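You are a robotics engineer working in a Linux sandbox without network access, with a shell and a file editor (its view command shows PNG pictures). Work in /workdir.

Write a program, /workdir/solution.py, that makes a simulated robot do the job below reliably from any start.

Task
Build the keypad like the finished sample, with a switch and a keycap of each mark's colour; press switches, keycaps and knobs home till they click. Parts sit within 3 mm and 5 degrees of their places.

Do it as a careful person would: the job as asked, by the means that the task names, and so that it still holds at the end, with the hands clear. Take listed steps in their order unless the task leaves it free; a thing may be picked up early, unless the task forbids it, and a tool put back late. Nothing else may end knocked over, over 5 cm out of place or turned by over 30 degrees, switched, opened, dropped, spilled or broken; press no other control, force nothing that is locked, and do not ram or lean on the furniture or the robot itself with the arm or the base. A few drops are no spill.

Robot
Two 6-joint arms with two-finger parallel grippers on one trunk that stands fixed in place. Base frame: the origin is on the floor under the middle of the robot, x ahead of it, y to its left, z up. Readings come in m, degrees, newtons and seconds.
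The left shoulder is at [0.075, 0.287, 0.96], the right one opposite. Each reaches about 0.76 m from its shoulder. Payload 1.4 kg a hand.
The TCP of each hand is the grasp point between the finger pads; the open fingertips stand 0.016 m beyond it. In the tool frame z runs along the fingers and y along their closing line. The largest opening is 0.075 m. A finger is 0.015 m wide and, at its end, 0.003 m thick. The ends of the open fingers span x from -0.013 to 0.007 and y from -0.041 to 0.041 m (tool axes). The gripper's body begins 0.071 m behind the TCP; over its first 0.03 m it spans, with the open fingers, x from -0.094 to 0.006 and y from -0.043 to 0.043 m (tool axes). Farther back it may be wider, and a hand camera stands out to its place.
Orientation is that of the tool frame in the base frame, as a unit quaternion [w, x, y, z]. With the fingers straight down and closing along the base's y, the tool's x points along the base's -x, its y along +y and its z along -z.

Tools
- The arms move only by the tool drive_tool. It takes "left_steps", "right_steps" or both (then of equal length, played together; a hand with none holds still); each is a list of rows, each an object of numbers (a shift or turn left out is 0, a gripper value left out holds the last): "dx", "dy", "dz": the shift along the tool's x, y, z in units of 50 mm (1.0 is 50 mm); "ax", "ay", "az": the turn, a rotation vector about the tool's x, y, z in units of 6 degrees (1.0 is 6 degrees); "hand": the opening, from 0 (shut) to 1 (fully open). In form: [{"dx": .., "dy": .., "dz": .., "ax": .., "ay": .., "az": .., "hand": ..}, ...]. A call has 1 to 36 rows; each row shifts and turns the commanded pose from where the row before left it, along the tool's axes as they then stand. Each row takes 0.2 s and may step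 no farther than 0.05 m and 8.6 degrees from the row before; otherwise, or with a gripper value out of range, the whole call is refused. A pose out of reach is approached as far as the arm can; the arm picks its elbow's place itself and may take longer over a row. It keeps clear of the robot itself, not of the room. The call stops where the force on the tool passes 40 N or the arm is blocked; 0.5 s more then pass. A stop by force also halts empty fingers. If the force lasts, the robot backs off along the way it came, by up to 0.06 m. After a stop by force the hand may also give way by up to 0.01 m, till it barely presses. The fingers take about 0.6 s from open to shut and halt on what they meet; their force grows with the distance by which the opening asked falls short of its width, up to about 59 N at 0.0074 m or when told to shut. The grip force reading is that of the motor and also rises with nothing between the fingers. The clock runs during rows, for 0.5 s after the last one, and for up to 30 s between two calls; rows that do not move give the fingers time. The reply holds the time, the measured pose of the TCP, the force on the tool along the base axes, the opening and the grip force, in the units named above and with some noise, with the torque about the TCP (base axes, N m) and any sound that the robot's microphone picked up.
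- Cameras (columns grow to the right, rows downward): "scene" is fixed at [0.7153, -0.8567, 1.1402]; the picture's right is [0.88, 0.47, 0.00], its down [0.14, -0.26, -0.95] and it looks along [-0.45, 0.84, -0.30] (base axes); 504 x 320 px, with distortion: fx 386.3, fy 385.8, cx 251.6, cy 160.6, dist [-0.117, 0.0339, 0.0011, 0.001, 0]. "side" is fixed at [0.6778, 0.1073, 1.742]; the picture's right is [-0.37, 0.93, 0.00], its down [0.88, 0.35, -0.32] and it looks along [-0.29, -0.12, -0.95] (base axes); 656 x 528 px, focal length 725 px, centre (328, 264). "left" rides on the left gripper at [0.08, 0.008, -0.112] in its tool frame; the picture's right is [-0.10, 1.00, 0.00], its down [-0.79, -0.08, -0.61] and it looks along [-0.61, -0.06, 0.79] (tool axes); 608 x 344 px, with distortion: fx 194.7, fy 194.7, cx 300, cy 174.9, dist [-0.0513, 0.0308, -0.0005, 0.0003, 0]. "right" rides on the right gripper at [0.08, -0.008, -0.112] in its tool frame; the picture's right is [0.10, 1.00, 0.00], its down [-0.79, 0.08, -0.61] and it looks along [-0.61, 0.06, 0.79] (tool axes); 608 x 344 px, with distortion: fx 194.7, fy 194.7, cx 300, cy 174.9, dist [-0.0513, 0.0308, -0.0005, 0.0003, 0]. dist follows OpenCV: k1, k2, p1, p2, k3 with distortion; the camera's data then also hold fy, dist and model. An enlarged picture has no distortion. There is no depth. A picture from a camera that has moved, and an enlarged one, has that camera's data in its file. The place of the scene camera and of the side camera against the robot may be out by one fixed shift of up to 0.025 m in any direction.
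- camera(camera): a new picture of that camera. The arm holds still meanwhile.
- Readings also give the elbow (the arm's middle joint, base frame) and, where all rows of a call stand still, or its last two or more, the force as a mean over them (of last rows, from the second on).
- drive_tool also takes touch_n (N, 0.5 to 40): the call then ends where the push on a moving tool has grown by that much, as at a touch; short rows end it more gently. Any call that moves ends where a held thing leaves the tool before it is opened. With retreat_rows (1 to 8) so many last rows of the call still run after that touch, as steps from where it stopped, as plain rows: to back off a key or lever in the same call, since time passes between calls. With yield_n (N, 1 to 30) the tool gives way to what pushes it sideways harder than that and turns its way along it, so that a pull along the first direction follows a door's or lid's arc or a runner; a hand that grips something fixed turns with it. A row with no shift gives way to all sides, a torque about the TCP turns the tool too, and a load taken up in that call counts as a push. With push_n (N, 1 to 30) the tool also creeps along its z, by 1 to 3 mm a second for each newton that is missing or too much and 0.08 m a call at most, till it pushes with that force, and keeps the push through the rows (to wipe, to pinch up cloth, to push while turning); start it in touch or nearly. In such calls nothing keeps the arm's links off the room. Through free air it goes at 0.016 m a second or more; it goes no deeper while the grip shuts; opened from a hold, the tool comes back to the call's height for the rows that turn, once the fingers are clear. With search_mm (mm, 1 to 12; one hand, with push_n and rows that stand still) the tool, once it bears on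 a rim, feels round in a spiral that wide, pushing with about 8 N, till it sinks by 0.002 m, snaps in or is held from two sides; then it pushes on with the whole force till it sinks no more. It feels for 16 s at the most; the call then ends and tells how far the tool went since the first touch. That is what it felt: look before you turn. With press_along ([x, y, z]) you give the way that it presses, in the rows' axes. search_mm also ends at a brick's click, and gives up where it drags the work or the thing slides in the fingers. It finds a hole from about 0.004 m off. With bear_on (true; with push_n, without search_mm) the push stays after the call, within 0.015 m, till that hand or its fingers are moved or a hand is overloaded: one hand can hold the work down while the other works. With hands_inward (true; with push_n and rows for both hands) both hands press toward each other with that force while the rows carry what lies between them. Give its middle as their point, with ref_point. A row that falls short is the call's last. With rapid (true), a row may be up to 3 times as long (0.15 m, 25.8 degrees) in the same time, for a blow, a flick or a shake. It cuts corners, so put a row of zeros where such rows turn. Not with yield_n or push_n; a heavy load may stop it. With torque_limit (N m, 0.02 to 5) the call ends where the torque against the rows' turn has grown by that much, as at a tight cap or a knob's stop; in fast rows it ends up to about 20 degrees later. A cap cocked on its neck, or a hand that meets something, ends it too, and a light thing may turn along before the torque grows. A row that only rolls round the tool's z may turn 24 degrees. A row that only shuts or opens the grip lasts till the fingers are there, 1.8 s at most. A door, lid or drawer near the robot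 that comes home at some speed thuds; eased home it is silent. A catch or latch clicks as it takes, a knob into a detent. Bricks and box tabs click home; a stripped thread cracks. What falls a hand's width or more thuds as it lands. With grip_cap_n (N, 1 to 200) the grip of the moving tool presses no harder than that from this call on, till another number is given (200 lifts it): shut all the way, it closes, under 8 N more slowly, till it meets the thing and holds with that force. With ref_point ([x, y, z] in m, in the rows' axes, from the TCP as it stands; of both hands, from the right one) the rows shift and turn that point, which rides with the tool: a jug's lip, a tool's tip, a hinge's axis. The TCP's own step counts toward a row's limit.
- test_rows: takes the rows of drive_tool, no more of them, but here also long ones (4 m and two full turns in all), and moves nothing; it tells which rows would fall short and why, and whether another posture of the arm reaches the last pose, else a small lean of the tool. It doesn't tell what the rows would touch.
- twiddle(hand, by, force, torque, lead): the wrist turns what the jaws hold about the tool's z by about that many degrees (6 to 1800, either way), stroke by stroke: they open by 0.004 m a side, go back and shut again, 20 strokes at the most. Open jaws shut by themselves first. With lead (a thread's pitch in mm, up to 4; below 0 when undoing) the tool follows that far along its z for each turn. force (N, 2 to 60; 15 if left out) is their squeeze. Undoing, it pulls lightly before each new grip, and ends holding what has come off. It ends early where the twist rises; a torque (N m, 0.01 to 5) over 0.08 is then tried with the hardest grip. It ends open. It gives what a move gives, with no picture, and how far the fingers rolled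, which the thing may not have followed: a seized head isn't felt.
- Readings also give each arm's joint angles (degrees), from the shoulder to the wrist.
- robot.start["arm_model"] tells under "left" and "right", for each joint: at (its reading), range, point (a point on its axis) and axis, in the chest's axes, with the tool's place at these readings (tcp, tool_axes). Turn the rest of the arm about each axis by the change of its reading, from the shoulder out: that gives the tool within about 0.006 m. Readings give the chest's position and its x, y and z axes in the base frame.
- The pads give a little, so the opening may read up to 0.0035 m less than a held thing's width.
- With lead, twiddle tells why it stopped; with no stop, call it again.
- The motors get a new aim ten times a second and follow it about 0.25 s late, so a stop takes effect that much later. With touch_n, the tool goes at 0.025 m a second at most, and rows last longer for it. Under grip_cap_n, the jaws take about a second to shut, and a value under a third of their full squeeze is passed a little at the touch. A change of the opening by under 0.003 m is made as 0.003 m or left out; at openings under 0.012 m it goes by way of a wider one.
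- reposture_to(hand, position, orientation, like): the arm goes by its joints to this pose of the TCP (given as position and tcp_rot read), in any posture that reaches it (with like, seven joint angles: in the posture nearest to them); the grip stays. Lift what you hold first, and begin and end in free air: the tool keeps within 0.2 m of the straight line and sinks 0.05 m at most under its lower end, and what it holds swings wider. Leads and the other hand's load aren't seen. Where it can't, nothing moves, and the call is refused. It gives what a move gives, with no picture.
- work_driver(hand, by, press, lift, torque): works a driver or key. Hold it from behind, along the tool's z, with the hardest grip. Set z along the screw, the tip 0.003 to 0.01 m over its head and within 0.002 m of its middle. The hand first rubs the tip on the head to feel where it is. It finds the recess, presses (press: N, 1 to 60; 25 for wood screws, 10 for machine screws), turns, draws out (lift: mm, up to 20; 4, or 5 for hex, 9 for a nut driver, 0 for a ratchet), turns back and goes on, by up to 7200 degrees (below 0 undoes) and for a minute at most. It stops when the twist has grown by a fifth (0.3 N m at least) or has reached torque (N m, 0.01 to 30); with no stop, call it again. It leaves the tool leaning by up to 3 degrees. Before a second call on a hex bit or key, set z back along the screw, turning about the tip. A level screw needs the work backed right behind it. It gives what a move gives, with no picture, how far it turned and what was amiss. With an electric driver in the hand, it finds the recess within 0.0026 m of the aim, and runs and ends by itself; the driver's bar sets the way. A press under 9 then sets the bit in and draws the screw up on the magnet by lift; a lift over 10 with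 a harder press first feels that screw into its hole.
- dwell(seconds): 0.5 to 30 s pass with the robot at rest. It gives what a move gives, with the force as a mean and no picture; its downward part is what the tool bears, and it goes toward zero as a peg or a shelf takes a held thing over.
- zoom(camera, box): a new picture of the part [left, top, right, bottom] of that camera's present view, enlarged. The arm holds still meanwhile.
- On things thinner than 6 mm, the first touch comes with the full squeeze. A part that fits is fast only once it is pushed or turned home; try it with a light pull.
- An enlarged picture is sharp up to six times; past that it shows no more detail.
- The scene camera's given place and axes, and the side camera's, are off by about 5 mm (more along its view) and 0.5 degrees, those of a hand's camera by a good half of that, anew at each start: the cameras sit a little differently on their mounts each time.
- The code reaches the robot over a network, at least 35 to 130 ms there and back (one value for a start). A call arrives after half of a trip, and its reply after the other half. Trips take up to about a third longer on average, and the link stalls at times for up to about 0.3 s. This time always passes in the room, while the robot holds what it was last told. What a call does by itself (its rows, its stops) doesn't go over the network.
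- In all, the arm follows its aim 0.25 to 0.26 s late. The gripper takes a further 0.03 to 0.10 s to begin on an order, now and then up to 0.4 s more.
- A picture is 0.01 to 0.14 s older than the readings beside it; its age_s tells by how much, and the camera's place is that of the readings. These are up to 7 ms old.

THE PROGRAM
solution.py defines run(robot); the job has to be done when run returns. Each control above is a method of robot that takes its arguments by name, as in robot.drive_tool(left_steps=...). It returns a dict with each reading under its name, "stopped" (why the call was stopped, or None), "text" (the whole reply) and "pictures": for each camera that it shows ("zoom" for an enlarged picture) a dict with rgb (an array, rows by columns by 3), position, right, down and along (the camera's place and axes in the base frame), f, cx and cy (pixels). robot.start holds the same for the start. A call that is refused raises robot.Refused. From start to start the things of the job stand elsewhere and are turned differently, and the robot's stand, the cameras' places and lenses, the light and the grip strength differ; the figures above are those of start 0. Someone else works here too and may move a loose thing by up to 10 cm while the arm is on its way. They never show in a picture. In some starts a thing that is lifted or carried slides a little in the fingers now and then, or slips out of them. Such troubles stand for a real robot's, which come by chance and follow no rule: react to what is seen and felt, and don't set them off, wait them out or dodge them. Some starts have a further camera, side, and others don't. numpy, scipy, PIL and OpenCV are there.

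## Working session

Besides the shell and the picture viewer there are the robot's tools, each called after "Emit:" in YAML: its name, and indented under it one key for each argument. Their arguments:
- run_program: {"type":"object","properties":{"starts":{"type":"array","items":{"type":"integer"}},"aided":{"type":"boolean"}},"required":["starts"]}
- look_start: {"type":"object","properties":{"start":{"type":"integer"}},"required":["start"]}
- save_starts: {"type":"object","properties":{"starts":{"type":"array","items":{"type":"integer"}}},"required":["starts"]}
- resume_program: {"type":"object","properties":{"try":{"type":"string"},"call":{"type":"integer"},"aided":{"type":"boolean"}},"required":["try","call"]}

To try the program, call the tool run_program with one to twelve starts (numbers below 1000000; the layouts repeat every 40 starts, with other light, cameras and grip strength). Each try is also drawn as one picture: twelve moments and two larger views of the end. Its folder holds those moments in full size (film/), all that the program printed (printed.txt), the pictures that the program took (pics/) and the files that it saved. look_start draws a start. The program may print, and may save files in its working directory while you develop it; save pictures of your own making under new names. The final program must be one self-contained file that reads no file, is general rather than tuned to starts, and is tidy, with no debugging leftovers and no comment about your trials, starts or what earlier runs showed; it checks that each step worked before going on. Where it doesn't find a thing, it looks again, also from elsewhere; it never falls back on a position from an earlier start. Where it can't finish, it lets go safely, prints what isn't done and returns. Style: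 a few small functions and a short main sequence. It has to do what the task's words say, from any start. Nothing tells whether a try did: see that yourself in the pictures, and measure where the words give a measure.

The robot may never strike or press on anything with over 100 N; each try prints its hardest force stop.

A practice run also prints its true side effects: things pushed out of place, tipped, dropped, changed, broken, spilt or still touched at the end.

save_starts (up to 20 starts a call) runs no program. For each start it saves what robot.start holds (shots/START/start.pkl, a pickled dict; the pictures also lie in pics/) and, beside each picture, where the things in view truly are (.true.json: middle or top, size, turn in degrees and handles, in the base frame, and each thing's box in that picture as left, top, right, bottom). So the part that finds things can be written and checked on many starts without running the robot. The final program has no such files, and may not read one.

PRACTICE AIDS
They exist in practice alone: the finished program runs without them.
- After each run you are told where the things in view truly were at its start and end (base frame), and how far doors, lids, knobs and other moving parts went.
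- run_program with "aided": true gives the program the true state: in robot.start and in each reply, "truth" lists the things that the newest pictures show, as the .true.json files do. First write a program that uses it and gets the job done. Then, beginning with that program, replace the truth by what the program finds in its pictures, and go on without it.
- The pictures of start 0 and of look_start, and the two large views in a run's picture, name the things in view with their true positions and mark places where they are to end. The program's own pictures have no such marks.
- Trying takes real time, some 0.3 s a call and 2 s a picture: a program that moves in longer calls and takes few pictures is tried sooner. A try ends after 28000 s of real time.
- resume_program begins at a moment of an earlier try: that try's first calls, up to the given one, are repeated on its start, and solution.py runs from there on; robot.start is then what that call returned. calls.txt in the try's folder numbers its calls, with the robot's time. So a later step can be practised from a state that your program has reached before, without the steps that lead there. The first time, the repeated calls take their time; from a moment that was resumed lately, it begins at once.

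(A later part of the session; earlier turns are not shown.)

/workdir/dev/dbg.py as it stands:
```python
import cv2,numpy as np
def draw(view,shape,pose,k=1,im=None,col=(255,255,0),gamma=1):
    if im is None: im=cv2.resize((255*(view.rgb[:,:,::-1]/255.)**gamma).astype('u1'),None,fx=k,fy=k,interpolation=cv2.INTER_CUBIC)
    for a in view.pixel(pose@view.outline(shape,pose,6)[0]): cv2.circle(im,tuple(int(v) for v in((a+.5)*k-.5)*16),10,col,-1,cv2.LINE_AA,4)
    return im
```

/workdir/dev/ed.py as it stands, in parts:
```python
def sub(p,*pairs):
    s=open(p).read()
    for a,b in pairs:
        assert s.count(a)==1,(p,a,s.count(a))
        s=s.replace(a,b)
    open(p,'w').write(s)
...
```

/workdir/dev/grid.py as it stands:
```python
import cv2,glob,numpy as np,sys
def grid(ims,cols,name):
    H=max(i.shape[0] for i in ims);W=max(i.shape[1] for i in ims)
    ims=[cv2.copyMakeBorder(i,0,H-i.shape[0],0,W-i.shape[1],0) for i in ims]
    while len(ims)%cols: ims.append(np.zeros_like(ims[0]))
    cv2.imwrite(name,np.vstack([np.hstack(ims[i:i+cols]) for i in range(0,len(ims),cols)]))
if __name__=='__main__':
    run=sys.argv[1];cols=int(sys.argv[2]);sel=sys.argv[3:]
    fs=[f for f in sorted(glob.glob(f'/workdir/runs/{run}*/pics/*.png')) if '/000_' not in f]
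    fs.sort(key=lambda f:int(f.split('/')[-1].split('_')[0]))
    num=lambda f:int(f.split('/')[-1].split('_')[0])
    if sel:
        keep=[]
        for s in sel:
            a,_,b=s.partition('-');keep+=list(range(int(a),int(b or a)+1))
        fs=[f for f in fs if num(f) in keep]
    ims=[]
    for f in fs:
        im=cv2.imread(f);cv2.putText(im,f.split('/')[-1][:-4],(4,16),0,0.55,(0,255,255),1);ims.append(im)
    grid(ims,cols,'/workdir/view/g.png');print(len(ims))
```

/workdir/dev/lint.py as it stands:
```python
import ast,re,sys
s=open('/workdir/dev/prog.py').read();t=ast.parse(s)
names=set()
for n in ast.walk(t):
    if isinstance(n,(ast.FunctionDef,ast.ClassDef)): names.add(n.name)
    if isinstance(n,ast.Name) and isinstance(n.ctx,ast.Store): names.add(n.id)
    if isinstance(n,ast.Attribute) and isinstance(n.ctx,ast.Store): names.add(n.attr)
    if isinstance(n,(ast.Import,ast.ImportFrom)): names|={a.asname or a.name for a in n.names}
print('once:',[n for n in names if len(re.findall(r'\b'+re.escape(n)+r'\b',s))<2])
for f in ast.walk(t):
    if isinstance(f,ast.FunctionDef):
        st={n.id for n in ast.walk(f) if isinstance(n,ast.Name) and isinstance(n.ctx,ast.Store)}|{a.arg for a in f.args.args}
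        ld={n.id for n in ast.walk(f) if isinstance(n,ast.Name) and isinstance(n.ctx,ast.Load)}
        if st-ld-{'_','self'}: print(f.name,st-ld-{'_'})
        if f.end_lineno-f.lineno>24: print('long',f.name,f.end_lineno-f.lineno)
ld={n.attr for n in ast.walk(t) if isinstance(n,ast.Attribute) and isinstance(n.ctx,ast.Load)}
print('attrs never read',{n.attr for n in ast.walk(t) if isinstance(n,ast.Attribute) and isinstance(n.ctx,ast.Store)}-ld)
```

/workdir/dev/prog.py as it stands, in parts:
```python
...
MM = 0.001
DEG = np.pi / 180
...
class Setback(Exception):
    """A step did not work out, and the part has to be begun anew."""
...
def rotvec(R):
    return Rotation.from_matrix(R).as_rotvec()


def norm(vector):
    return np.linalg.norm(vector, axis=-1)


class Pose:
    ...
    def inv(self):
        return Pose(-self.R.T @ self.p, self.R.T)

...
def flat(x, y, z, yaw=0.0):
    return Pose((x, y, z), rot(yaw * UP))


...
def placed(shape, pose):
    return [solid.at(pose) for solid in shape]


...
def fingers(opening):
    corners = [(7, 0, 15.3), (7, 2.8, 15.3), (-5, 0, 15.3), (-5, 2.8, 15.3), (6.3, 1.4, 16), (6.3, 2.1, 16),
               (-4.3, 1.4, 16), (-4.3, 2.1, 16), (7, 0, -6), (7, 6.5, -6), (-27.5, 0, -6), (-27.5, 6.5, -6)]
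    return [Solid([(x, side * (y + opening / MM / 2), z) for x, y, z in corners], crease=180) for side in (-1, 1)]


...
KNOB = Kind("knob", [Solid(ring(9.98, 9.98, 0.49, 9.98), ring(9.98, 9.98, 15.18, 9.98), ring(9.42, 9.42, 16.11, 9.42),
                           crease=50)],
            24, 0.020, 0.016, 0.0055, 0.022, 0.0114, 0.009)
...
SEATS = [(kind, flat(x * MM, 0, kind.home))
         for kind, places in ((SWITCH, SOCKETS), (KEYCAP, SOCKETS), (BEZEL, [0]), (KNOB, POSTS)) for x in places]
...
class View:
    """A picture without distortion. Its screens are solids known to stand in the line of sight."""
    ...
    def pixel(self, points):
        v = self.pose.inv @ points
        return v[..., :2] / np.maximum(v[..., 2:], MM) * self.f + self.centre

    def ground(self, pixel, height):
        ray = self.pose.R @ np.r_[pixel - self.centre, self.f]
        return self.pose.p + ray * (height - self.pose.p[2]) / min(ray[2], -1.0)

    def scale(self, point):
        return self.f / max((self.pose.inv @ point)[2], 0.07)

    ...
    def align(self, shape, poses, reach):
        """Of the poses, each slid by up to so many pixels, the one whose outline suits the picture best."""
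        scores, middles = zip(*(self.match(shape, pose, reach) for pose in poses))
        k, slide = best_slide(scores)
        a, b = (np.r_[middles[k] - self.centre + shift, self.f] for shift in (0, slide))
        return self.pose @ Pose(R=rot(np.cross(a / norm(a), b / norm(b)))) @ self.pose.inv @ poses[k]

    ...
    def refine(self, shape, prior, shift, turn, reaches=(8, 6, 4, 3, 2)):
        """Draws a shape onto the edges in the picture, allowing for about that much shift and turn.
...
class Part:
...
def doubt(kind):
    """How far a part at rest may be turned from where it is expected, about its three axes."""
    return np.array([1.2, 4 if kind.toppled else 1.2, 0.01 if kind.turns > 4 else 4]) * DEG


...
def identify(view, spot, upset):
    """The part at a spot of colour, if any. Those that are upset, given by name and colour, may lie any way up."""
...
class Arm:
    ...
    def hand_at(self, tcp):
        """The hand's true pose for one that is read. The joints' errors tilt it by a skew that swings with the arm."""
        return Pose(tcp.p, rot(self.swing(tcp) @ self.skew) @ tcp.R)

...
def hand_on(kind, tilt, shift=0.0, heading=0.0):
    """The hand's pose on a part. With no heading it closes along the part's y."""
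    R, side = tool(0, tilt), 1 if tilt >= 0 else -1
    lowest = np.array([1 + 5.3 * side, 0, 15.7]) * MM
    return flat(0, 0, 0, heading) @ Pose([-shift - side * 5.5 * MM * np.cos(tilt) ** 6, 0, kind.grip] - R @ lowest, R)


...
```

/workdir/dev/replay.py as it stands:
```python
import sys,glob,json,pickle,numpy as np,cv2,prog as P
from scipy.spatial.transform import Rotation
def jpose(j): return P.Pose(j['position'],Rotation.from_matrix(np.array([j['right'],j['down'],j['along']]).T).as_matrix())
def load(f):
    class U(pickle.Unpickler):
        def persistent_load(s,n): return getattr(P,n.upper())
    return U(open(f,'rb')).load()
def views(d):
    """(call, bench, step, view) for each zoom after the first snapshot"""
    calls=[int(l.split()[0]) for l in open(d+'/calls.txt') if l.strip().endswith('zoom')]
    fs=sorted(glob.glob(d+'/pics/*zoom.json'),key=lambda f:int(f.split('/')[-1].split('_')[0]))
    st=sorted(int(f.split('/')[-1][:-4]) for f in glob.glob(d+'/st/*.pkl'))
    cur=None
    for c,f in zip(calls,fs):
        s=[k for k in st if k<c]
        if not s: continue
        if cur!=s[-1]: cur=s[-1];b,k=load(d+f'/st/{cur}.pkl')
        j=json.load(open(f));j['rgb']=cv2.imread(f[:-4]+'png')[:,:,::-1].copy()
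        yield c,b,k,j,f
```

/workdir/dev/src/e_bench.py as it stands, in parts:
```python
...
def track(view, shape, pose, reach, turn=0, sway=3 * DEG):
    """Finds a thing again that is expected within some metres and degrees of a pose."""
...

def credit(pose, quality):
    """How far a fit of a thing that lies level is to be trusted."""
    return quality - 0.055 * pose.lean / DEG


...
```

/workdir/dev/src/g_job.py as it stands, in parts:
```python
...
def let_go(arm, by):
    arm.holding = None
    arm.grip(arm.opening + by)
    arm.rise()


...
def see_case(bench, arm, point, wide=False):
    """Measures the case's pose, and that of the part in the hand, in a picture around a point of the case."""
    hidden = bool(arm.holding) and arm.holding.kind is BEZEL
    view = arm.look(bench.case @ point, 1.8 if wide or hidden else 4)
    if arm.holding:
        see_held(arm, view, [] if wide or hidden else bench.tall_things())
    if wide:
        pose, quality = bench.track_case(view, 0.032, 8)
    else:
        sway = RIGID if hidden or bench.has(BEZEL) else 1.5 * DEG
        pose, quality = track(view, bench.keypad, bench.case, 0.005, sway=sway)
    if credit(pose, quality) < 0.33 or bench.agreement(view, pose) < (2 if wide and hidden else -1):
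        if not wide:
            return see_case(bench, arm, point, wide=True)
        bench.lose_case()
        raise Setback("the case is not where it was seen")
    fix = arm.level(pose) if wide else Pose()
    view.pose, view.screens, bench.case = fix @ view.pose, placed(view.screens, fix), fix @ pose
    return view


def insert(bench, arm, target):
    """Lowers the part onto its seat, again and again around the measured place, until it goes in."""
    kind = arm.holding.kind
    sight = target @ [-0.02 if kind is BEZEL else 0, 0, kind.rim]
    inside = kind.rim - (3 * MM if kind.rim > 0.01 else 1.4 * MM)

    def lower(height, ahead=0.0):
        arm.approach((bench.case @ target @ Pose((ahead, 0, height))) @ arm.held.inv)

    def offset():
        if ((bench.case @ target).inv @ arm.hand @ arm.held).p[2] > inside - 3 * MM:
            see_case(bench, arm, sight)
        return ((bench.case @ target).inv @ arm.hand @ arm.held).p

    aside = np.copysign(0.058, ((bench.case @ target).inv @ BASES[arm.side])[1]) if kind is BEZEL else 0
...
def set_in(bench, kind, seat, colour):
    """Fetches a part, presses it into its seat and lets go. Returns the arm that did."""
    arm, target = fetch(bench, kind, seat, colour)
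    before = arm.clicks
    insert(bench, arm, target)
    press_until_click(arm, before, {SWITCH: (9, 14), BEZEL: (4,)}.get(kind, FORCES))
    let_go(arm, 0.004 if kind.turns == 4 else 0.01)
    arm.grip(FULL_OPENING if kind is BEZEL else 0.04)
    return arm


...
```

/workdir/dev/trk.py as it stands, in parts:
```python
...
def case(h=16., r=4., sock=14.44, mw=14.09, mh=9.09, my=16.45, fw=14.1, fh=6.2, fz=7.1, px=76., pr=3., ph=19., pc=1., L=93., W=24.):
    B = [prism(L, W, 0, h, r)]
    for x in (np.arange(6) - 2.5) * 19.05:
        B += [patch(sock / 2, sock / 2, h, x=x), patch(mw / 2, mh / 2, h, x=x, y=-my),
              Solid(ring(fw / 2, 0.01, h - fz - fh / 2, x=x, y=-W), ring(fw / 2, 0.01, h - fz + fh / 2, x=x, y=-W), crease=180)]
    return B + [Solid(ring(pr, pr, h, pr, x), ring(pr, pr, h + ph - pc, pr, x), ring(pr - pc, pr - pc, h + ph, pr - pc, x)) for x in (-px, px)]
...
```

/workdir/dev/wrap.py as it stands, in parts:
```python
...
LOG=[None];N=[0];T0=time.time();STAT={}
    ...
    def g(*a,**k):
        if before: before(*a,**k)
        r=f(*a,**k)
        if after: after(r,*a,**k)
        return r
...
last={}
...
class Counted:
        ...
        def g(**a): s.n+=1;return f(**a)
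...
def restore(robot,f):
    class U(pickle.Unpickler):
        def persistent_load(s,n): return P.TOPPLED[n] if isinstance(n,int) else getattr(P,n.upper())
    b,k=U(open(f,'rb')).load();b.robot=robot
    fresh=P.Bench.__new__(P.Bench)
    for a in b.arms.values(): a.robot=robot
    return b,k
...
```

```bash
cd /workdir/dev; python3 - <<'EOF'
from ed import *
sub('src/g_job.py',
('''def insert(bench, arm, target):''','''def off_seat(bench, arm, target):
    """Where the part in the hand is, counted from its seat."""
    return ((bench.case @ target).inv @ arm.hand @ arm.held).p


def insert(bench, arm, target):'''),
('''        if ((bench.case @ target).inv @ arm.hand @ arm.held).p[2] > inside - 3 * MM:
            see_case(bench, arm, sight)
        return ((bench.case @ target).inv @ arm.hand @ arm.held).p
''','''        if off_seat(bench, arm, target)[2] > inside - 3 * MM:
            see_case(bench, arm, sight)
        return off_seat(bench, arm, target)
'''),
('''    let_go(arm, 0.004 if kind.turns == 4 else 0.01)
''','''    if kind is KNOB and arm.clicks == before and len(arm.balked) < 3:
        see_case(bench, arm, target.p)
        if off_seat(bench, arm, target)[2] > kind.rim / 2:
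            raise Setback("it has missed its post")
    let_go(arm, 0.004 if kind.turns == 4 else 0.01)
'''))
EOF
sh mk.sh; python3 lint.py; printf "import sys; sys.path.insert(0,'/workdir/dev')\nimport wrap\nrun=wrap.run\n" > /workdir/solution.py
```

```text
once: ['run', '__matmul__']
long insert 32
scan_slabs {'hues'}
attrs never read set()
```

Emit:
run_program:
  starts: [6011,6019,6006]

```text
start 6011: the program ran to its end; ended at 1238 s after 679 calls; force stops 0; side effects: none; picture: runs/042_start6011/film.png
truly, at the start (base frame, m): keypad case middle [0.575, 0.075, 0.768], turned -92.0 degrees; keypad bezel middle [0.469, 0.103, 0.754], turned -91.0 degrees; green key switch middle [0.458, 0.319, 0.758], turned -85.0 degrees; green keycap middle [0.516, -0.075, 0.755], turned 97.0 degrees; red key switch middle [0.483, 0.269, 0.758], turned 124.0 degrees; red keycap middle [0.549, -0.194, 0.755], turned 131.0 degrees; blue key switch middle [0.522, 0.104, 0.758], turned 127.0 degrees; blue keycap middle [0.448, -0.017, 0.755], turned 77.0 degrees; yellow key switch middle [0.497, 0.355, 0.758], turned -142.0 degrees; yellow keycap middle [0.595, -0.05, 0.755], turned 81.0 degrees; purple key switch middle [0.516, -0.023, 0.758], turned 153.0 degrees; purple keycap middle [0.415, -0.141, 0.755], turned -154.0 degrees; orange key switch middle [0.411, -0.064, 0.758], turned 79.0 degrees; orange keycap middle [0.636, -0.018, 0.755], turned 57.0 degrees; brass knob middle [0.464, 0.223, 0.758], turned -95.0 degrees; brass knob middle [0.486, -0.181, 0.758], turned -60.0 degrees
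truly, at the end (base frame, m): keypad case middle [0.441, 0.309, 0.768], turned -95.0 degrees; keypad bezel middle [0.44, 0.309, 0.77], turned -95.0 degrees; green key switch middle [0.445, 0.357, 0.769], turned 175.0 degrees; green keycap middle [0.445, 0.357, 0.777], turned 85.0 degrees; red key switch middle [0.444, 0.338, 0.769], turned 85.0 degrees; red keycap middle [0.444, 0.338, 0.777], turned -4.0 degrees; blue key switch middle [0.442, 0.319, 0.769], turned 84.0 degrees; blue keycap middle [0.442, 0.319, 0.777], turned 85.0 degrees; yellow key switch middle [0.44, 0.3, 0.769], turned 175.0 degrees; yellow keycap middle [0.44, 0.3, 0.777], turned -95.0 degrees; purple key switch middle [0.438, 0.281, 0.769], turned 84.0 degrees; purple keycap middle [0.438, 0.281, 0.777], turned 175.0 degrees; orange key switch middle [0.436, 0.262, 0.769], turned -7.0 degrees; orange keycap middle [0.436, 0.262, 0.777], turned 85.0 degrees; brass knob middle [0.448, 0.385, 0.782], turned 172.0 degrees; brass knob middle [0.434, 0.234, 0.782], turned -139.0 degrees
{'calls': 467, 'relay': 11, 'poke': 5, 'setbacks': {}} real 753

start 6019: the program ran to its end; ended at 970 s after 539 calls; force stops 0; side effects: none; picture: runs/042_start6019/film.png
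truly, at the start (base frame, m): keypad case middle [0.52, 0.12, 0.768], turned -90.0 degrees; keypad bezel middle [0.387, 0.187, 0.754], turned -95.0 degrees; green key switch middle [0.455, 0.118, 0.758], turned -176.0 degrees; green keycap middle [0.465, -0.135, 0.755], turned -75.0 degrees; red key switch middle [0.419, 0.451, 0.758], turned 33.0 degrees; red keycap middle [0.436, 0.028, 0.755], turned 177.0 degrees; blue key switch middle [0.451, 0.248, 0.758], turned 47.0 degrees; blue keycap middle [0.479, -0.005, 0.755], turned -128.0 degrees; yellow key switch middle [0.405, 0.352, 0.758], turned 91.0 degrees; yellow keycap middle [0.458, 0.193, 0.755], turned 134.0 degrees; purple key switch middle [0.37, 0.316, 0.758], turned 60.0 degrees; purple keycap middle [0.366, -0.005, 0.755], turned 129.0 degrees; orange key switch middle [0.582, 0.15, 0.758], turned 100.0 degrees; orange keycap middle [0.434, -0.058, 0.755], turned -102.0 degrees; brass knob middle [0.58, 0.11, 0.758], turned 72.0 degrees; brass knob middle [0.402, -0.103, 0.758], turned 52.0 degrees
truly, at the end (base frame, m): keypad case middle [0.53, 0.148, 0.768], turned -89.0 degrees; keypad bezel middle [0.53, 0.147, 0.77], turned -89.0 degrees; green key switch middle [0.529, 0.195, 0.769], turned 91.0 degrees; green keycap middle [0.529, 0.195, 0.777], turned 1.0 degrees; red key switch middle [0.529, 0.176, 0.769], turned -90.0 degrees; red keycap middle [0.529, 0.176, 0.777], turned 91.0 degrees; blue key switch middle [0.529, 0.157, 0.769], turned -177.0 degrees; blue keycap middle [0.529, 0.157, 0.777], turned -179.0 degrees; yellow key switch middle [0.53, 0.138, 0.769], turned -179.0 degrees; yellow keycap middle [0.53, 0.138, 0.777], turned -89.0 degrees; purple key switch middle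 [0.53, 0.119, 0.769], turned -179.0 degrees; purple keycap middle [0.53, 0.119, 0.777], turned -179.0 degrees; orange key switch middle [0.53, 0.1, 0.769], turned 1.0 degrees; orange keycap middle [0.53, 0.1, 0.777], turned -89.0 degrees; brass knob middle [0.531, 0.072, 0.782], turned 27.0 degrees; brass knob middle [0.528, 0.224, 0.782], turned 35.0 degrees
{'calls': 350, 'poke': 6, 'relay': 1, 'setbacks': {'orange keycap: the hand does not get round it': 1}} real 637

start 6006: the program ran to its end; ended at 1099 s after 617 calls; force stops 0; side effects: none; picture: runs/042_start6006/film.png
truly, at the start (base frame, m): keypad case middle [0.574, -0.115, 0.768], turned -85.0 degrees; keypad bezel middle [0.378, 0.127, 0.754], turned 83.0 degrees; green key switch middle [0.582, 0.022, 0.758], turned 74.0 degrees; green keycap middle [0.502, 0.062, 0.755], turned -70.0 degrees; red key switch middle [0.448, 0.227, 0.758], turned 85.0 degrees; red keycap middle [0.489, -0.154, 0.755], turned 64.0 degrees; blue key switch middle [0.356, -0.055, 0.758], turned -134.0 degrees; blue keycap middle [0.361, -0.141, 0.755], turned 179.0 degrees; yellow key switch middle [0.457, -0.099, 0.758], turned 105.0 degrees; yellow keycap middle [0.422, -0.016, 0.755], turned -74.0 degrees; purple key switch middle [0.405, 0.27, 0.758], turned -171.0 degrees; purple keycap middle [0.437, -0.236, 0.755], turned -65.0 degrees; orange key switch middle [0.547, 0.058, 0.758], turned -19.0 degrees; orange keycap middle [0.406, -0.061, 0.755], turned 13.0 degrees; brass knob middle [0.404, -0.162, 0.758], turned 72.0 degrees; brass knob middle [0.594, -0.246, 0.758], turned 60.0 degrees
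truly, at the end (base frame, m): keypad case middle [0.421, 0.004, 0.768], turned -99.0 degrees; keypad bezel middle [0.421, 0.004, 0.77], turned 81.0 degrees; green key switch middle [0.429, 0.051, 0.769], turned -9.0 degrees; green keycap middle [0.429, 0.051, 0.777], turned 172.0 degrees; red key switch middle [0.426, 0.032, 0.769], turned -7.0 degrees; red keycap middle [0.426, 0.032, 0.777], turned 171.0 degrees; blue key switch middle [0.423, 0.014, 0.769], turned 82.0 degrees; blue keycap middle [0.423, 0.014, 0.777], turned 172.0 degrees; yellow key switch middle [0.42, -0.005, 0.769], turned -8.0 degrees; yellow keycap middle [0.42, -0.005, 0.777], turned 171.0 degrees; purple key switch middle [0.417, -0.024, 0.769], turned 173.0 degrees; purple keycap middle [0.417, -0.024, 0.777], turned -9.0 degrees; orange key switch middle [0.414, -0.043, 0.769], turned 82.0 degrees; orange keycap middle [0.414, -0.043, 0.777], turned -99.0 degrees; brass knob middle [0.433, 0.079, 0.782], turned 50.0 degrees; brass knob middle [0.41, -0.071, 0.782], turned 5.0 degrees
{'calls': 420, 'relay': 7, 'poke': 5, 'setbacks': {}} real 673
```

```bash
cd /workdir; grep -n -B12 -A16 '^!!' runs/042_start6019/log.txt | cut -c1-190; grep -n site runs/042_start6019/log.txt | cut -c1-150; for r in 6011 6019 6006; do grep -E 'step 1[34]' runs/042_start$r/log.txt; sed -n '/step 13/,$p' runs/042_start$r/log.txt | grep -E 'rel <|plan' | sed 's/.*rel/rel/' | cut -c1-110; done
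```

```text
268-   see v146  case q0.68 lean 1.0 agree 4
269-  inspect v147 <[ 0.2 -0.   0.9] [ 0.4  0.2 -0.1]> q0.92
270-#### step 11 call 406
271-== orange keycap t=724.3 real 474
272-  scan v148 4 []
273-  plan w18 orange keycap left cost 3.4  tilt 20 from <[431.  -74.9 759.7] [  0.5  -1.1 -14.2]> q0.83 to <[47.6  0.  20.4] [0. 0. 0.]> 
274-   take v149 q0.93 tip [-3.2  0.6 19.5] lean 1.4
275-   take v150 q0.91 tip [-3.4  0.1  1.8] lean 0.9
276-   take v151 q0.91 tip [-4.  -0.2  0.9] lean 0.9
277-   take v152 q0.90 tip [-2.7  0.2  3.7] lean 0.8
278-   take v153 q0.90 tip [-3.   0.9  3.9] lean 0.9
279-   take v154 q0.86 tip [-4.7 -0.6  1.9] lean 0.9
280:!! orange keycap: the hand does not get round it
281-== orange keycap t=754.5 real 490
282-  scan v155 5 [(('keycap', 'orange'), False, <[434.4 -48.7 757.1] [-1.  -2.  74.9]>, np.float64(0.63)), (('keycap', 'orange'), 4, <[615.1 130.5 748.4] [  1.5   0.1 126.2]>, np.float64(0.
283-  scan v156 5 [(('keycap', 'orange'), 4, <[615.1 130.5 748.4] [  1.5   0.1 126.2]>, np.float64(0.38)), (('keycap', 'orange'), False, <[433.9 -78.  757.9] [-0.8  1.9 73.7]>, np.float64(0.
284-  plan w18 orange keycap left cost 4.7  tilt 24 from <[433.9 -78.  757.9] [  -2.1   -0.8 -106.3]> q0.77 to <[47.6  0.  20.4] [0. 0. 0.]> 
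285-   take v157 q0.85 tip [-3.   1.1 20.5] lean 1.9
286-   take v158 q0.85 tip [-2.8  0.4  0.5] lean 1.1
287-   take v159 q0.87 tip [-4.3 -1.7  2.8] lean 1.2
288-  gripped 16.6 lag [-4.2 -0.4  0.3]
289-   see v160 W case q0.82 lean 1.8 agree 3 held q0.93/0.90 d[0.1 0.2 0.1] rel <[-0.2 -3.3 25.8] [-1.5  0.2 -0.6]> rim 4.2
290-   see v161  case q0.92 lean 1.5 agree 1 held q0.93 d[ 0.2  0.1 -0. ] rel <[-1.4  2.  17.7] [ 0.7 -0.2 -0.2]> rim 4.2
291-   see v162  case q0.96 lean 1.5 agree 1 held q0.91 d[ 0.3  0.1 -0.1] rel <[-0.4 -0.4  7.5] [-0.3  0.1  0.2]> rim 4.2
292-   see v163  case q0.95 lean 1.6 agree 2 held q0.94 d[ 0.3  0.  -0. ] rel <[-1.  -0.   2.1] [0.  0.2 0.3]> rim 4.2
293-  heard snap
294-   press 9
295-   see v164  case q0.86 lean 1.7 agree 2
296-  inspect v165 <[-0.   0.   0.2] [ 0.2  0.  -0. ]> q0.96
33:site <[490. 150. 752.] [  -0.    -0.  -108.8]> case <[523.  106.5 754.2] [  0.   -0.  -93.8]> t=57.5
35:site None case <[517.6 115.  757.9] [  0.4   0.9 -92.9]> t=68.9
60:site None case <[527.4 143.1 755.1] [ -0.1   0.1 -93.2]> t=135.4
#### step 13 call 613
#### step 14 call 638
  plan w20 brass knob left cost 0.0  tilt 0 from <[519.9 171.3 754.2] [ -1.1  -0.1 -90. ]> q0.71 to <[-76.   0
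rel <[ 7.  -1.5 34.8] [-1.1  0.3  0.2]> rim 11.4
rel <[-1.  -2.4 22.6] [-0.4 -0.1 -0. ]> rim 11.4
rel <[ 0.6  0.4 15.8] [ 0.1  0.2 -0.2]> rim 11.4
  plan w20 brass knob right cost 3.4  tilt 16 from <[ 486.3 -183.1  747.4] [-0.6 -0.  -0.2]> q0.67 to <[440.  
  plan w20 brass knob left cost 0.0  tilt 0 from <[437.4  24.9 752.1] [-0.6 -0.3 15. ]> q0.73 to <[76.  0. 22.
rel <[-2.1  2.2 34.2] [-0.8  0.1  0.3]> rim 11.4
rel <[-2.6 -1.8 23.7] [-0.9 -0.  -0.1]> rim 11.4
rel <[ 0.5  0.1 15.2] [-0.  -0.   0.3]> rim 11.4
#### step 13 call 479
#### step 14 call 504
  plan w20 brass knob left cost 3.2  tilt 20 from <[ 400.4 -123.1  759. ] [ -1.1  -1.  -75. ]> q0.79 to <[-76.
rel <[ 3.5  1.9 30.3] [-1.1  1.5 -0.3]> rim 11.4
rel <[-2.5  0.7 23.5] [-0.2  0.1  0.3]> rim 11.4
rel <[-1.4 -1.  15.5] [-0.3  0.2 -0.1]> rim 11.4
rel <[ 0.5 -0.2  7. ] [-0.1 -0.1  0. ]> rim 11.4
  plan w20 brass knob left cost 4.6  tilt 24 from <[582.6 100.4 755.4] [ -0.2  -0.3 -30.3]> q0.61 to <[76.  0.
rel <[-2.6  0.3 24.2] [-1.2  2.2  0.8]> rim 11.4
rel <[-1.1 -0.1 25. ] [-0.6 -1.  -0.2]> rim 11.4
rel <[ 0.1 -0.8 16.3] [-0.8  0.1  0.1]> rim 11.4
rel <[ 0.   1.  11.2] [ 0.4 -0.3  0.2]> rim 11.4
rel <[-1.6  1.5 11.2] [ 0.3 -0.6  0.2]> rim 11.4
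rel <[-1.3 -0.6 11.4] [ 0.  -0.1  0.3]> rim 11.4
rel <[-1.3 -0.6 11.4] [-0.1 -0.2  0.7]> rim 11.4
rel <[-3.5  1.1 11.3] [ 0.3 -0.1  0. ]> rim 11.4
rel <[-0.3  0.2  5. ] [ 0.2 -0.   0. ]> rim 11.4
#### step 13 call 552
#### step 14 call 592
  plan w20 brass knob right cost 3.3  tilt 12 from <[ 404.  -160.7  747.4] [-0.7  0.  -0.1]> q0.74 to <[370.  
  plan w20 brass knob left cost 0.1  tilt 0 from <[373.3  87.4 749.3] [ -0.7  -0.5 -14.9]> q0.79 to <[-76.   0
rel <[ 0.9 -1.5 35.6] [ 0.  -0.2  0.6]> rim 11.4
rel <[ 0.3 -0.4 23.3] [-0.8 -0.4 -0.4]> rim 11.4
rel <[-0.4 -0.6 16.4] [-0.2 -0.1 -0.2]> rim 11.4
  plan w20 brass knob right cost 3.2  tilt 20 from <[ 592.9 -244.6  747.8] [-0.4 -0.4 -0.1]> q0.76 to <[76.  0
rel <[ 2.4 -1.7 33.8] [-0.5  0.2  1.7]> rim 11.4
rel <[ 0.1 -0.7 24.5] [-0.1  0.4  0.3]> rim 11.4
rel <[-1.5 -0.  15. ] [-0.2 -0.1 -0. ]> rim 11.4
```

```bash
cd /workdir/dev; cat > t24.py <<'EOF'
import sys,json,cv2,numpy as np,glob,pickle,re
import wrap,prog as P
from replay import jpose
from dbg import draw
from grid import grid
b,k=wrap.restore(None,'/workdir/runs/042_start6019/st/504.pkl');arm=b.arms['left']
b.case=P.flat(.519,.12,.754,-np.pi/2)
d='/workdir/runs/040_start6019/pics/';ims=[]
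for n in (581,583,585,587,590,592,594,596,600,604,610,615):
    j=json.load(open(d+f'{n}_zoom.json'));j['rgb']=cv2.imread(d+f'{n}_zoom.png')[:,:,::-1].copy()
    hand=arm.hand_at(jpose(j)@arm.mount.inv);v=P.View(j,hand@arm.mount,P.placed(P.fingers(.0187),hand))
    if n==581:
        tilt=np.arccos(-hand.R[2,2]);arm.held=arm.gripped=P.hand_on(P.KNOB,round(tilt/P.DEG/4)*4*P.DEG).inv;arm.holding=P.Part(P.KNOB,'brass',P.Pose(),1)
    arm.tcp=jpose(j)@arm.mount.inv;arm.look=lambda *a:v;wrap.last['target']=t=P.SEATS[14][1];wrap.LOG[0]=sys.stdout
    wrap.save=lambda *a:''
    P.see_case(b,arm,t.p,wide=n==581)
    v.screens=v.screens[:2];im=draw(v,b.keypad,b.case,k=2);im=draw(v,P.KNOB.shape,arm.hand@arm.held,k=2,im=im,col=(255,0,255))
    x,y=(v.pixel(b.case@t.p)*2).astype(int);ims.append(cv2.copyMakeBorder(im,300,300,300,300,0)[y+130:y+470,x+70:x+530])
grid(ims[:8],4,'/workdir/view/g.png')
EOF
python3 t24.py | cut -c1-170
```

```text
   see  W case q0.91 lean 1.9 agree 4 held q0.79/0.89 d[ 0.5 -0.   0.7] rel <[-11.7   0.6  29. ] [-1.1  0.9 16.1]> rim 11.4
   see   case q0.77 lean 1.9 agree 1 held q0.75 d[0.4 0.  0.6] rel <[-6.1  0.1 24. ] [-2.2  0.6 15.4]> rim 11.4
   see   case q0.77 lean 1.9 agree 1 held q0.81 d[ 0.3 -0.   0.7] rel <[-5.   1.1 16.7] [-2.1  0.7 15.2]> rim 11.4
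   see   case q0.78 lean 1.9 agree 1 held q0.81 d[0.3 0.  0.7] rel <[-6.2  1.  11.5] [-1.8  0.5 15.2]> rim 11.4
   see   case q0.78 lean 1.9 agree 1 held q0.83 d[0.3 0.  0.7] rel <[-6.   1.4 11.5] [-1.7  0.4 15.5]> rim 11.4
   see   case q0.78 lean 1.9 agree 1 held q0.84 d[0.3 0.  0.6] rel <[-6.4  0.9 11.5] [-1.8  0.5 15.3]> rim 11.4
   see   case q0.79 lean 1.9 agree 1 held q0.79 d[0.3 0.  0.6] rel <[-5.   3.6 11.4] [-1.2  0.3 15.4]> rim 11.4
   see   case q0.78 lean 1.8 agree 1 held q0.82 d[0.3 0.  0.6] rel <[-6.3  0.1 11.4] [-1.7  0.4 15.5]> rim 11.4
   see   case q0.79 lean 1.8 agree 1 held q0.85 d[0.3 0.  0.7] rel <[-5.8  1.5 11.5] [-1.5  0.4 15.2]> rim 11.4
   see   case q0.79 lean 1.8 agree 1 held q0.84 d[0.3 0.1 0.7] rel <[-5.3  2.3 11.4] [-1.3  0.3 15.2]> rim 11.4
   see   case q0.85 lean 1.8 agree 1 held q0.82 d[0.3 0.  0.7] rel <[-7.3  0.6 11.3] [-1.1  0.4 15.5]> rim 11.4
   see   case q0.79 lean 1.8 agree 1 held q0.83 d[0.3 0.  0.7] rel <[-3.3  2.  11.4] [-0.8  0.  15.4]> rim 11.4
```

View /workdir/view/g.png

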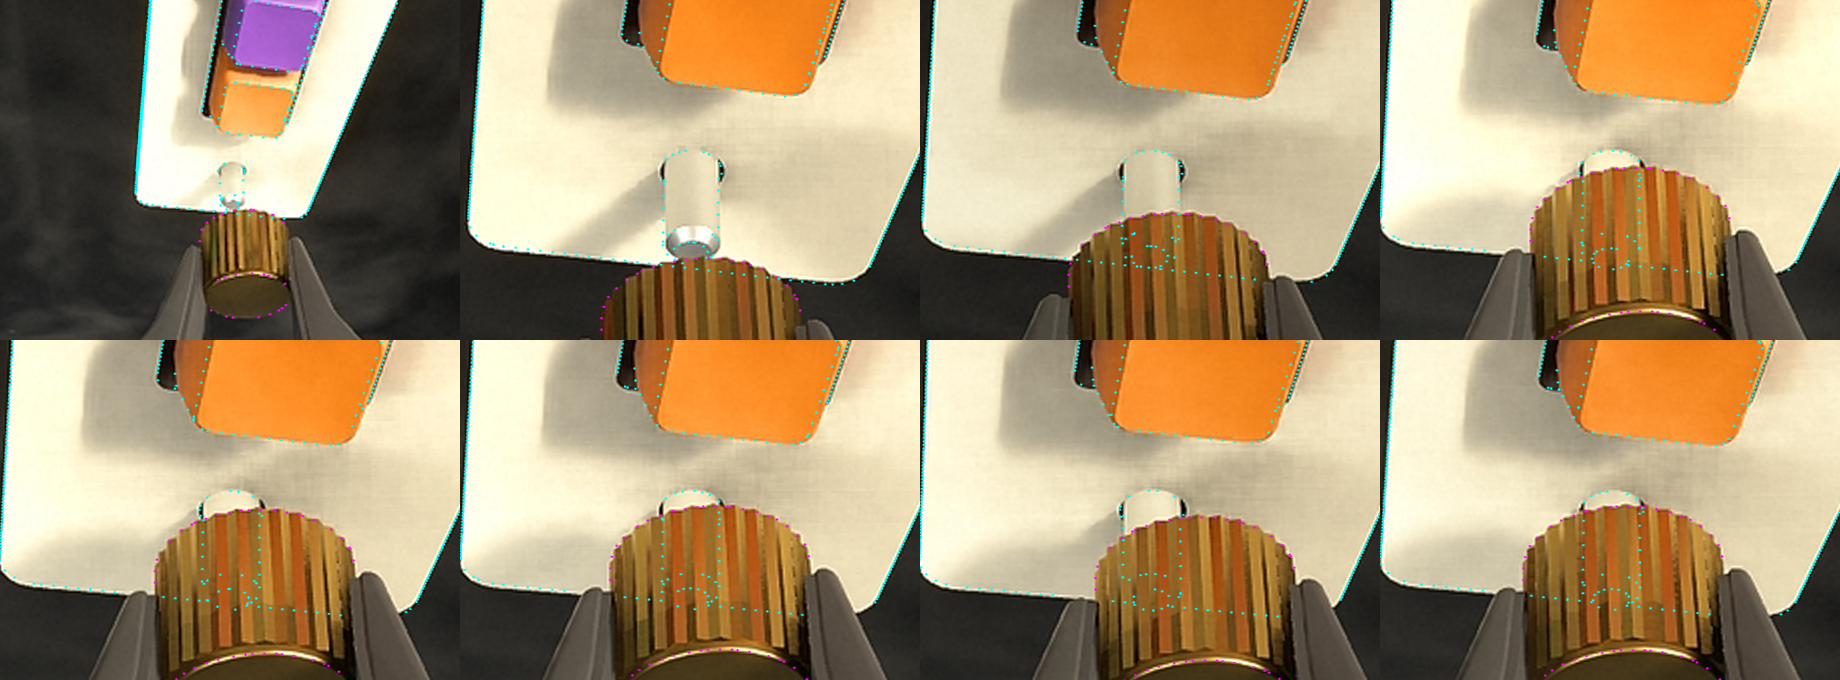

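```bash
cd /workdir/dev; cat > t25.py <<'EOF'
import sys,json,cv2,numpy as np,glob,pickle,re
import wrap,prog as P
from replay import jpose
from dbg import draw
from grid import grid
b,k=wrap.restore(None,'/workdir/runs/042_start6019/st/504.pkl');arm=b.arms['left'];K=P.KNOB
d='/workdir/runs/040_start6019/pics/';ims=[]
def view(n,o):
    j=json.load(open(d+f'{n}_zoom.json'));j['rgb']=cv2.imread(d+f'{n}_zoom.png')[:,:,::-1].copy()
    hand=arm.hand_at(jpose(j)@arm.mount.inv);v=P.View(j,hand@arm.mount,P.placed(P.fingers(o),hand));return v,hand
v,hand=view(572,.031);pose=P.identify(v,v.ground(v.size/2,.757),set()).pose;print(pose)
for step,n in enumerate((575,577)):
    v,hand=view(n,.031)
    g=v.align(K.shape,[pose],int((0.009 if step == 0 else 0.004)*v.scale(pose.p)));g=P.flat(*g.p,g.yaw)
    pose,q=v.refine(K.shape,g,.01,P.doubt(K),(12,8,6,4,3,2));h=hand.inv@pose
    print(n,pose,f'q{q:.2f}','held',h,'range',P.norm(h.p-arm.mount.p)*1000)
    ims.append(draw(v,K.shape,pose,gamma=.5))
print('nominal',P.hand_on(K,24*P.DEG).inv,P.norm(P.hand_on(K,24*P.DEG).inv.p-arm.mount.p)*1000)
for n in (583,585,587):
    v,hand=view(n,.0187)
    for dz in (-.006,0,.006):
        s=h.p-arm.mount.p;g=hand@P.Pose(h.p*[1,0,1]+dz*s/P.norm(s),P.hand_on(K,24*P.DEG).inv.R);g=v.align(K.shape,[g],15)
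        p,q=v.refine(K.shape,g,.01,.5*P.DEG,(6,4,3,2));e=hand.inv@p;print(n,e,f'q{q:.2f} range {P.norm(e.p-arm.mount.p)*1000:.1f}')
    ims.append(draw(v,K.shape,p,gamma=.7))
grid(ims[:3],3,'/workdir/view/g.png')
EOF
python3 t25.py | cut -c1-170
```

```text
<[587.1  97.1 754.7] [-0.1 -1.9  1.9]>
575 <[584.2  98.3 755.8] [2.1 0.9 1.7]> q0.61 held <[16.5  0.9 36. ] [ -42.3 -149.    11.7]> range 162.81440274781167
577 <[584.2  97.6 755.8] [ 0.8 -0.6  1.5]> q0.65 held <[ 5.3  0.3 22.3] [ -43.7 -150.8    8.8]> range 155.64347960878482
nominal <[ 5.6  0.  22. ] [  -0. -156.   -0.]> 155.31082000622035
583 <[ 5.2  0.1 21.3] [  -0.1 -155.5    0.7]> q0.77 range 154.9
583 <[ 5.1  0.  21.5] [   0.2 -155.8    0.7]> q0.79 range 155.1
583 <[ 4.8  0.  21.9] [  -0.2 -156.6   -0.8]> q0.82 range 155.6
585 <[ 5.3 -0.  21.2] [  -0.1 -155.4    0.3]> q0.76 range 154.8
585 <[ 5.2  0.  21.3] [   0.1 -155.6    0.5]> q0.82 range 154.8
585 <[ 4.8 -0.  21.9] [  -0.3 -156.7   -0.8]> q0.87 range 155.6
587 <[ 4.8 -0.  21.9] [  -0.4 -156.7   -0.8]> q0.87 range 155.6
587 <[ 5.2  0.  21.3] [   0.1 -155.6    0.5]> q0.82 range 154.9
587 <[ 4.8 -0.  21.9] [  -0.2 -156.7   -0.9]> q0.87 range 155.7
```

View /workdir/view/g.png

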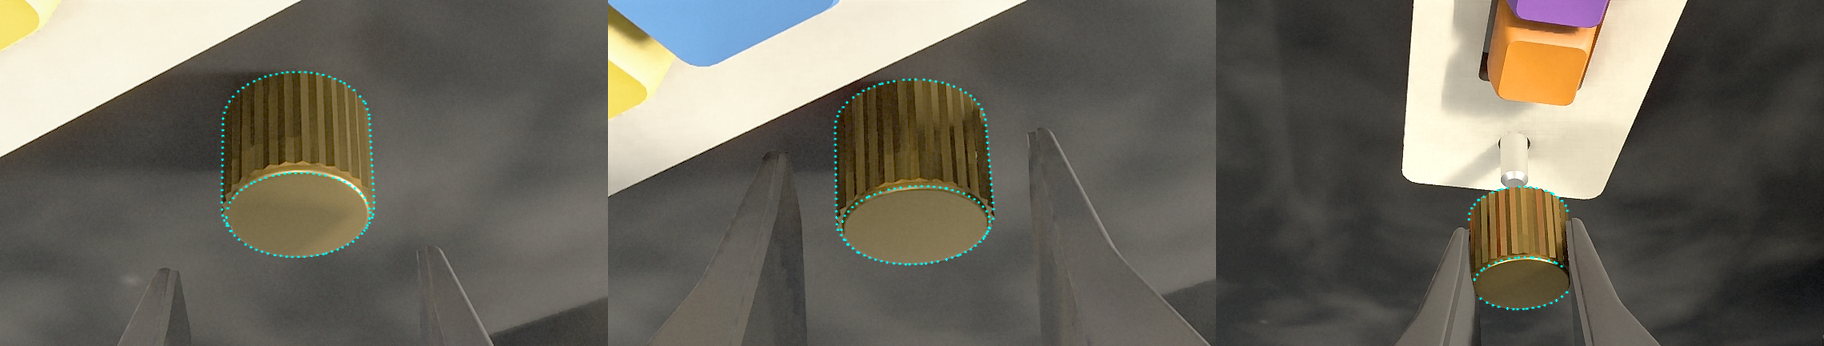

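```bash
cd /workdir/dev; cat > t26.py <<'EOF'
import sys,json,cv2,numpy as np,glob,pickle,re
import wrap,prog as P
from replay import jpose
d='/workdir/runs/040_start6019/pics/';rng=np.random.default_rng(0);wrap.save=lambda *a:'';wrap.LOG[0]=open('/dev/null','w')
J={}
for n in (581,583,585,587):
    j=J[n]=json.load(open(d+f'{n}_zoom.json'));j['rgb']=cv2.imread(d+f'{n}_zoom.png')[:,:,::-1].copy()
for trial in range(14):
    b,k=wrap.restore(None,'/workdir/runs/042_start6019/st/504.pkl');arm=b.arms['left']
    e=rng.normal(size=2)*1.5*P.DEG;arm.skew=arm.skew+np.r_[e,0];arm.skews=[arm.skew]*5
    b.case=P.flat(*(np.array([.519,.12,.754])+rng.normal(size=3)*.005),-np.pi/2+rng.normal()*.02);o=[]
    for n,j in J.items():
        hand=arm.hand_at(jpose(j)@arm.mount.inv);v=P.View(j,hand@arm.mount,P.placed(P.fingers(.0187),hand))
        if n==581: arm.held=arm.gripped=P.hand_on(P.KNOB,24*P.DEG).inv;arm.holding=P.Part(P.KNOB,'brass',P.Pose(),1)
        arm.tcp=jpose(j)@arm.mount.inv;arm.look=lambda *a:v;wrap.last['target']=t=P.SEATS[14][1]
        P.see_case(b,arm,t.p,wide=n==581);r=(b.case@t).inv@arm.hand@arm.held
        o.append(f"{r.p*1000} q{max(f[2] for f in v.fits[-6 if n==581 else -1:]):.2f}")
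    print(np.degrees(e),np.degrees(P.rotvec(r.R))[:2],*o)
EOF
python3 t26.py | cut -c1-190
```

```text
[ 0.2 -0.2] [-1.8  0.5] [-11.7   0.6  29. ] q0.91 [-6.1  0.1 24. ] q0.76 [-5.   1.1 16.7] q0.77 [-6.2  1.  11.5] q0.78
[2.  1.4] [-1.9  0.6] [-7.1  0.6 29. ] q0.86 [-1.5  0.2 24. ] q0.62 [-0.4  1.1 16.7] q0.65 [-1.7  1.  11.5] q0.65
[-3.5 -0.3] [-1.8  0.5] [-11.7   0.6  29. ] q0.91 [-6.1  0.1 24. ] q0.78 [-5.   1.1 16.7] q0.77 [-6.2  1.  11.5] q0.78
[0.6 1.6] [-1.9  0.8] [-7.1  0.7 28.9] q0.87 [-1.5  0.2 24. ] q0.62 [-0.5  1.1 16.7] q0.64 [-1.7  1.  11.5] q0.65
[1.4 0.1] [-2.  -0.1] [-14.1   0.6  29.3] q0.87 [-6.   0.2 24.1] q0.83 [-4.9  1.1 16.8] q0.84 [-6.1  1.  11.6] q0.79
[-1.5 -0.3] [-1.9  0.7] [-7.1  0.6 29. ] q0.87 [-1.5  0.2 24. ] q0.61 [-2.3  1.1 16.7] q0.63 [-3.4  1.  11.5] q0.65
[-1.  -0.2] [-1.9  0.7] [-7.1  0.6 29. ] q0.87 [-1.5  0.2 24. ] q0.62 [-2.4  1.1 16.7] q0.65 [-3.4  1.  11.5] q0.66
[2.  1.2] [-2.  -0.1] [-14.1   0.6  29.3] q0.87 [-6.   0.2 24.1] q0.83 [-4.9  1.1 16.8] q0.84 [-6.1  1.  11.6] q0.79
[2.7 2. ] [-1.9  0.7] [-7.1  0.7 29. ] q0.87 [-1.5  0.2 24. ] q0.61 [-0.5  1.1 16.7] q0.63 [-1.7  1.  11.5] q0.65
[-1.9  0.6] [-1.9  0.5] [-11.7   0.6  29.1] q0.91 [-6.1  0.1 24. ] q0.75 [-5.   1.1 16.7] q0.76 [-6.2  1.  11.5] q0.78
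[-0.7 -1.8] [-2.  -0.1] [-14.1   0.6  29.3] q0.88 [-6.1  0.2 24.1] q0.82 [-4.9  1.1 16.8] q0.83 [-6.1  1.  11.6] q0.80
[2.4 2. ] [0.1 2.7] [-6.7 -0.4 27.3] q0.87 [-0.8 -0.6 22.6] q0.72 [-0.   0.6 15.2] q0.68 [-1.3  0.6  9.9] q0.67
[ 1.5 -0.9] [-1.9  0.7] [-7.1  0.6 28.9] q0.86 [-1.5  0.2 24. ] q0.61 [-0.4  1.1 16.7] q0.64 [-1.7  1.  11.5] q0.65
[0.1 3. ] [-2.  -0.1] [-14.1   0.6  29.3] q0.87 [-6.   0.2 24.1] q0.82 [-4.9  1.1 16.8] q0.84 [-6.1  1.  11.6] q0.79
```

```bash
cd /workdir/dev; python3 - <<'EOF'
from ed import *
sub('src/g_job.py',
('''        pose, quality = track(view, bench.keypad, bench.case, 0.005, sway=sway)
''','''        pose, quality = track_along(view, bench.keypad, bench.case, sway)
'''))
sub('src/e_bench.py',
('''def credit(pose, quality):''','''def track_along(view, shape, pose, sway):
    """Finds a long thing again from close by. Seen from one end, it fits almost as well a little further along."""
    fits = [track(view, shape, pose, 0.005, sway=sway)]
    for x in (-4, 4):
        fit, quality = view.refine(shape, fits[0][0] @ Pose((x * MM, 0, 0)), 0.01, np.array([sway, sway, 3 * DEG]))
        fits.append((fit, quality - 0.04))
    return max(fits, key=lambda fit: fit[1])


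def credit(pose, quality):'''))
EOF
sh mk.sh; sed -i 's/v.fits\[-6 if n==581 else -1:\]/v.fits[-6 if n==581 else -3:]/' t26.py; python3 t26.py | cut -c1-190
```

```text
[ 0.2 -0.2] [-1.8  0.5] [-11.7   0.6  29. ] q0.91 [-6.1  0.1 24. ] q0.76 [-5.   1.1 16.7] q0.77 [-6.2  1.  11.5] q0.78
[2.  1.4] [-1.9  0.6] [-7.1  0.6 29. ] q0.86 [-6.1  0.2 24. ] q0.76 [-5.   1.1 16.7] q0.77 [-6.3  1.  11.5] q0.78
[-3.5 -0.3] [-1.8  0.5] [-11.7   0.6  29. ] q0.91 [-6.1  0.1 24. ] q0.78 [-5.   1.1 16.7] q0.77 [-6.2  1.  11.5] q0.78
[0.6 1.6] [-1.9  0.8] [-7.1  0.7 28.9] q0.87 [-6.1  0.2 24. ] q0.75 [-5.   1.1 16.7] q0.78 [-6.3  1.  11.5] q0.77
[1.4 0.1] [-2.  -0.1] [-14.1   0.6  29.3] q0.87 [-6.   0.2 24.1] q0.83 [-4.9  1.1 16.8] q0.84 [-6.1  1.  11.6] q0.79
[-1.5 -0.3] [-1.9  0.7] [-7.1  0.6 29. ] q0.87 [-6.1  0.2 24. ] q0.75 [-5.   1.1 16.7] q0.77 [-6.3  1.  11.5] q0.78
[-1.  -0.2] [-1.9  0.7] [-7.1  0.6 29. ] q0.87 [-6.1  0.2 24. ] q0.75 [-5.   1.1 16.7] q0.77 [-6.3  1.  11.5] q0.78
[2.  1.2] [-2.  -0.1] [-14.1   0.6  29.3] q0.87 [-6.   0.2 24.1] q0.83 [-4.9  1.1 16.8] q0.84 [-6.1  1.  11.6] q0.79
[2.7 2. ] [-1.9  0.7] [-7.1  0.7 29. ] q0.87 [-6.1  0.2 24. ] q0.75 [-5.   1.1 16.7] q0.77 [-6.3  1.  11.5] q0.79
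[-1.9  0.6] [-1.9  0.5] [-11.7   0.6  29.1] q0.91 [-6.1  0.1 24. ] q0.75 [-5.   1.1 16.7] q0.76 [-6.2  1.  11.5] q0.78
[-0.7 -1.8] [-2.  -0.1] [-14.1   0.6  29.3] q0.88 [-6.1  0.2 24.1] q0.82 [-4.9  1.1 16.8] q0.83 [-6.1  1.  11.6] q0.80
[2.4 2. ] [0.1 2.7] [-6.7 -0.4 27.3] q0.87 [-5.4 -0.6 22.6] q0.77 [-4.5  0.6 15.3] q0.71 [-6.   0.6 10.1] q0.71
[ 1.5 -0.9] [-1.9  0.7] [-7.1  0.6 28.9] q0.86 [-6.1  0.2 24. ] q0.76 [-5.   1.1 16.7] q0.78 [-6.3  1.  11.5] q0.78
[0.1 3. ] [-2.  -0.1] [-14.1   0.6  29.3] q0.87 [-6.   0.2 24.1] q0.82 [-4.9  1.1 16.8] q0.84 [-6.1  1.  11.6] q0.79
```

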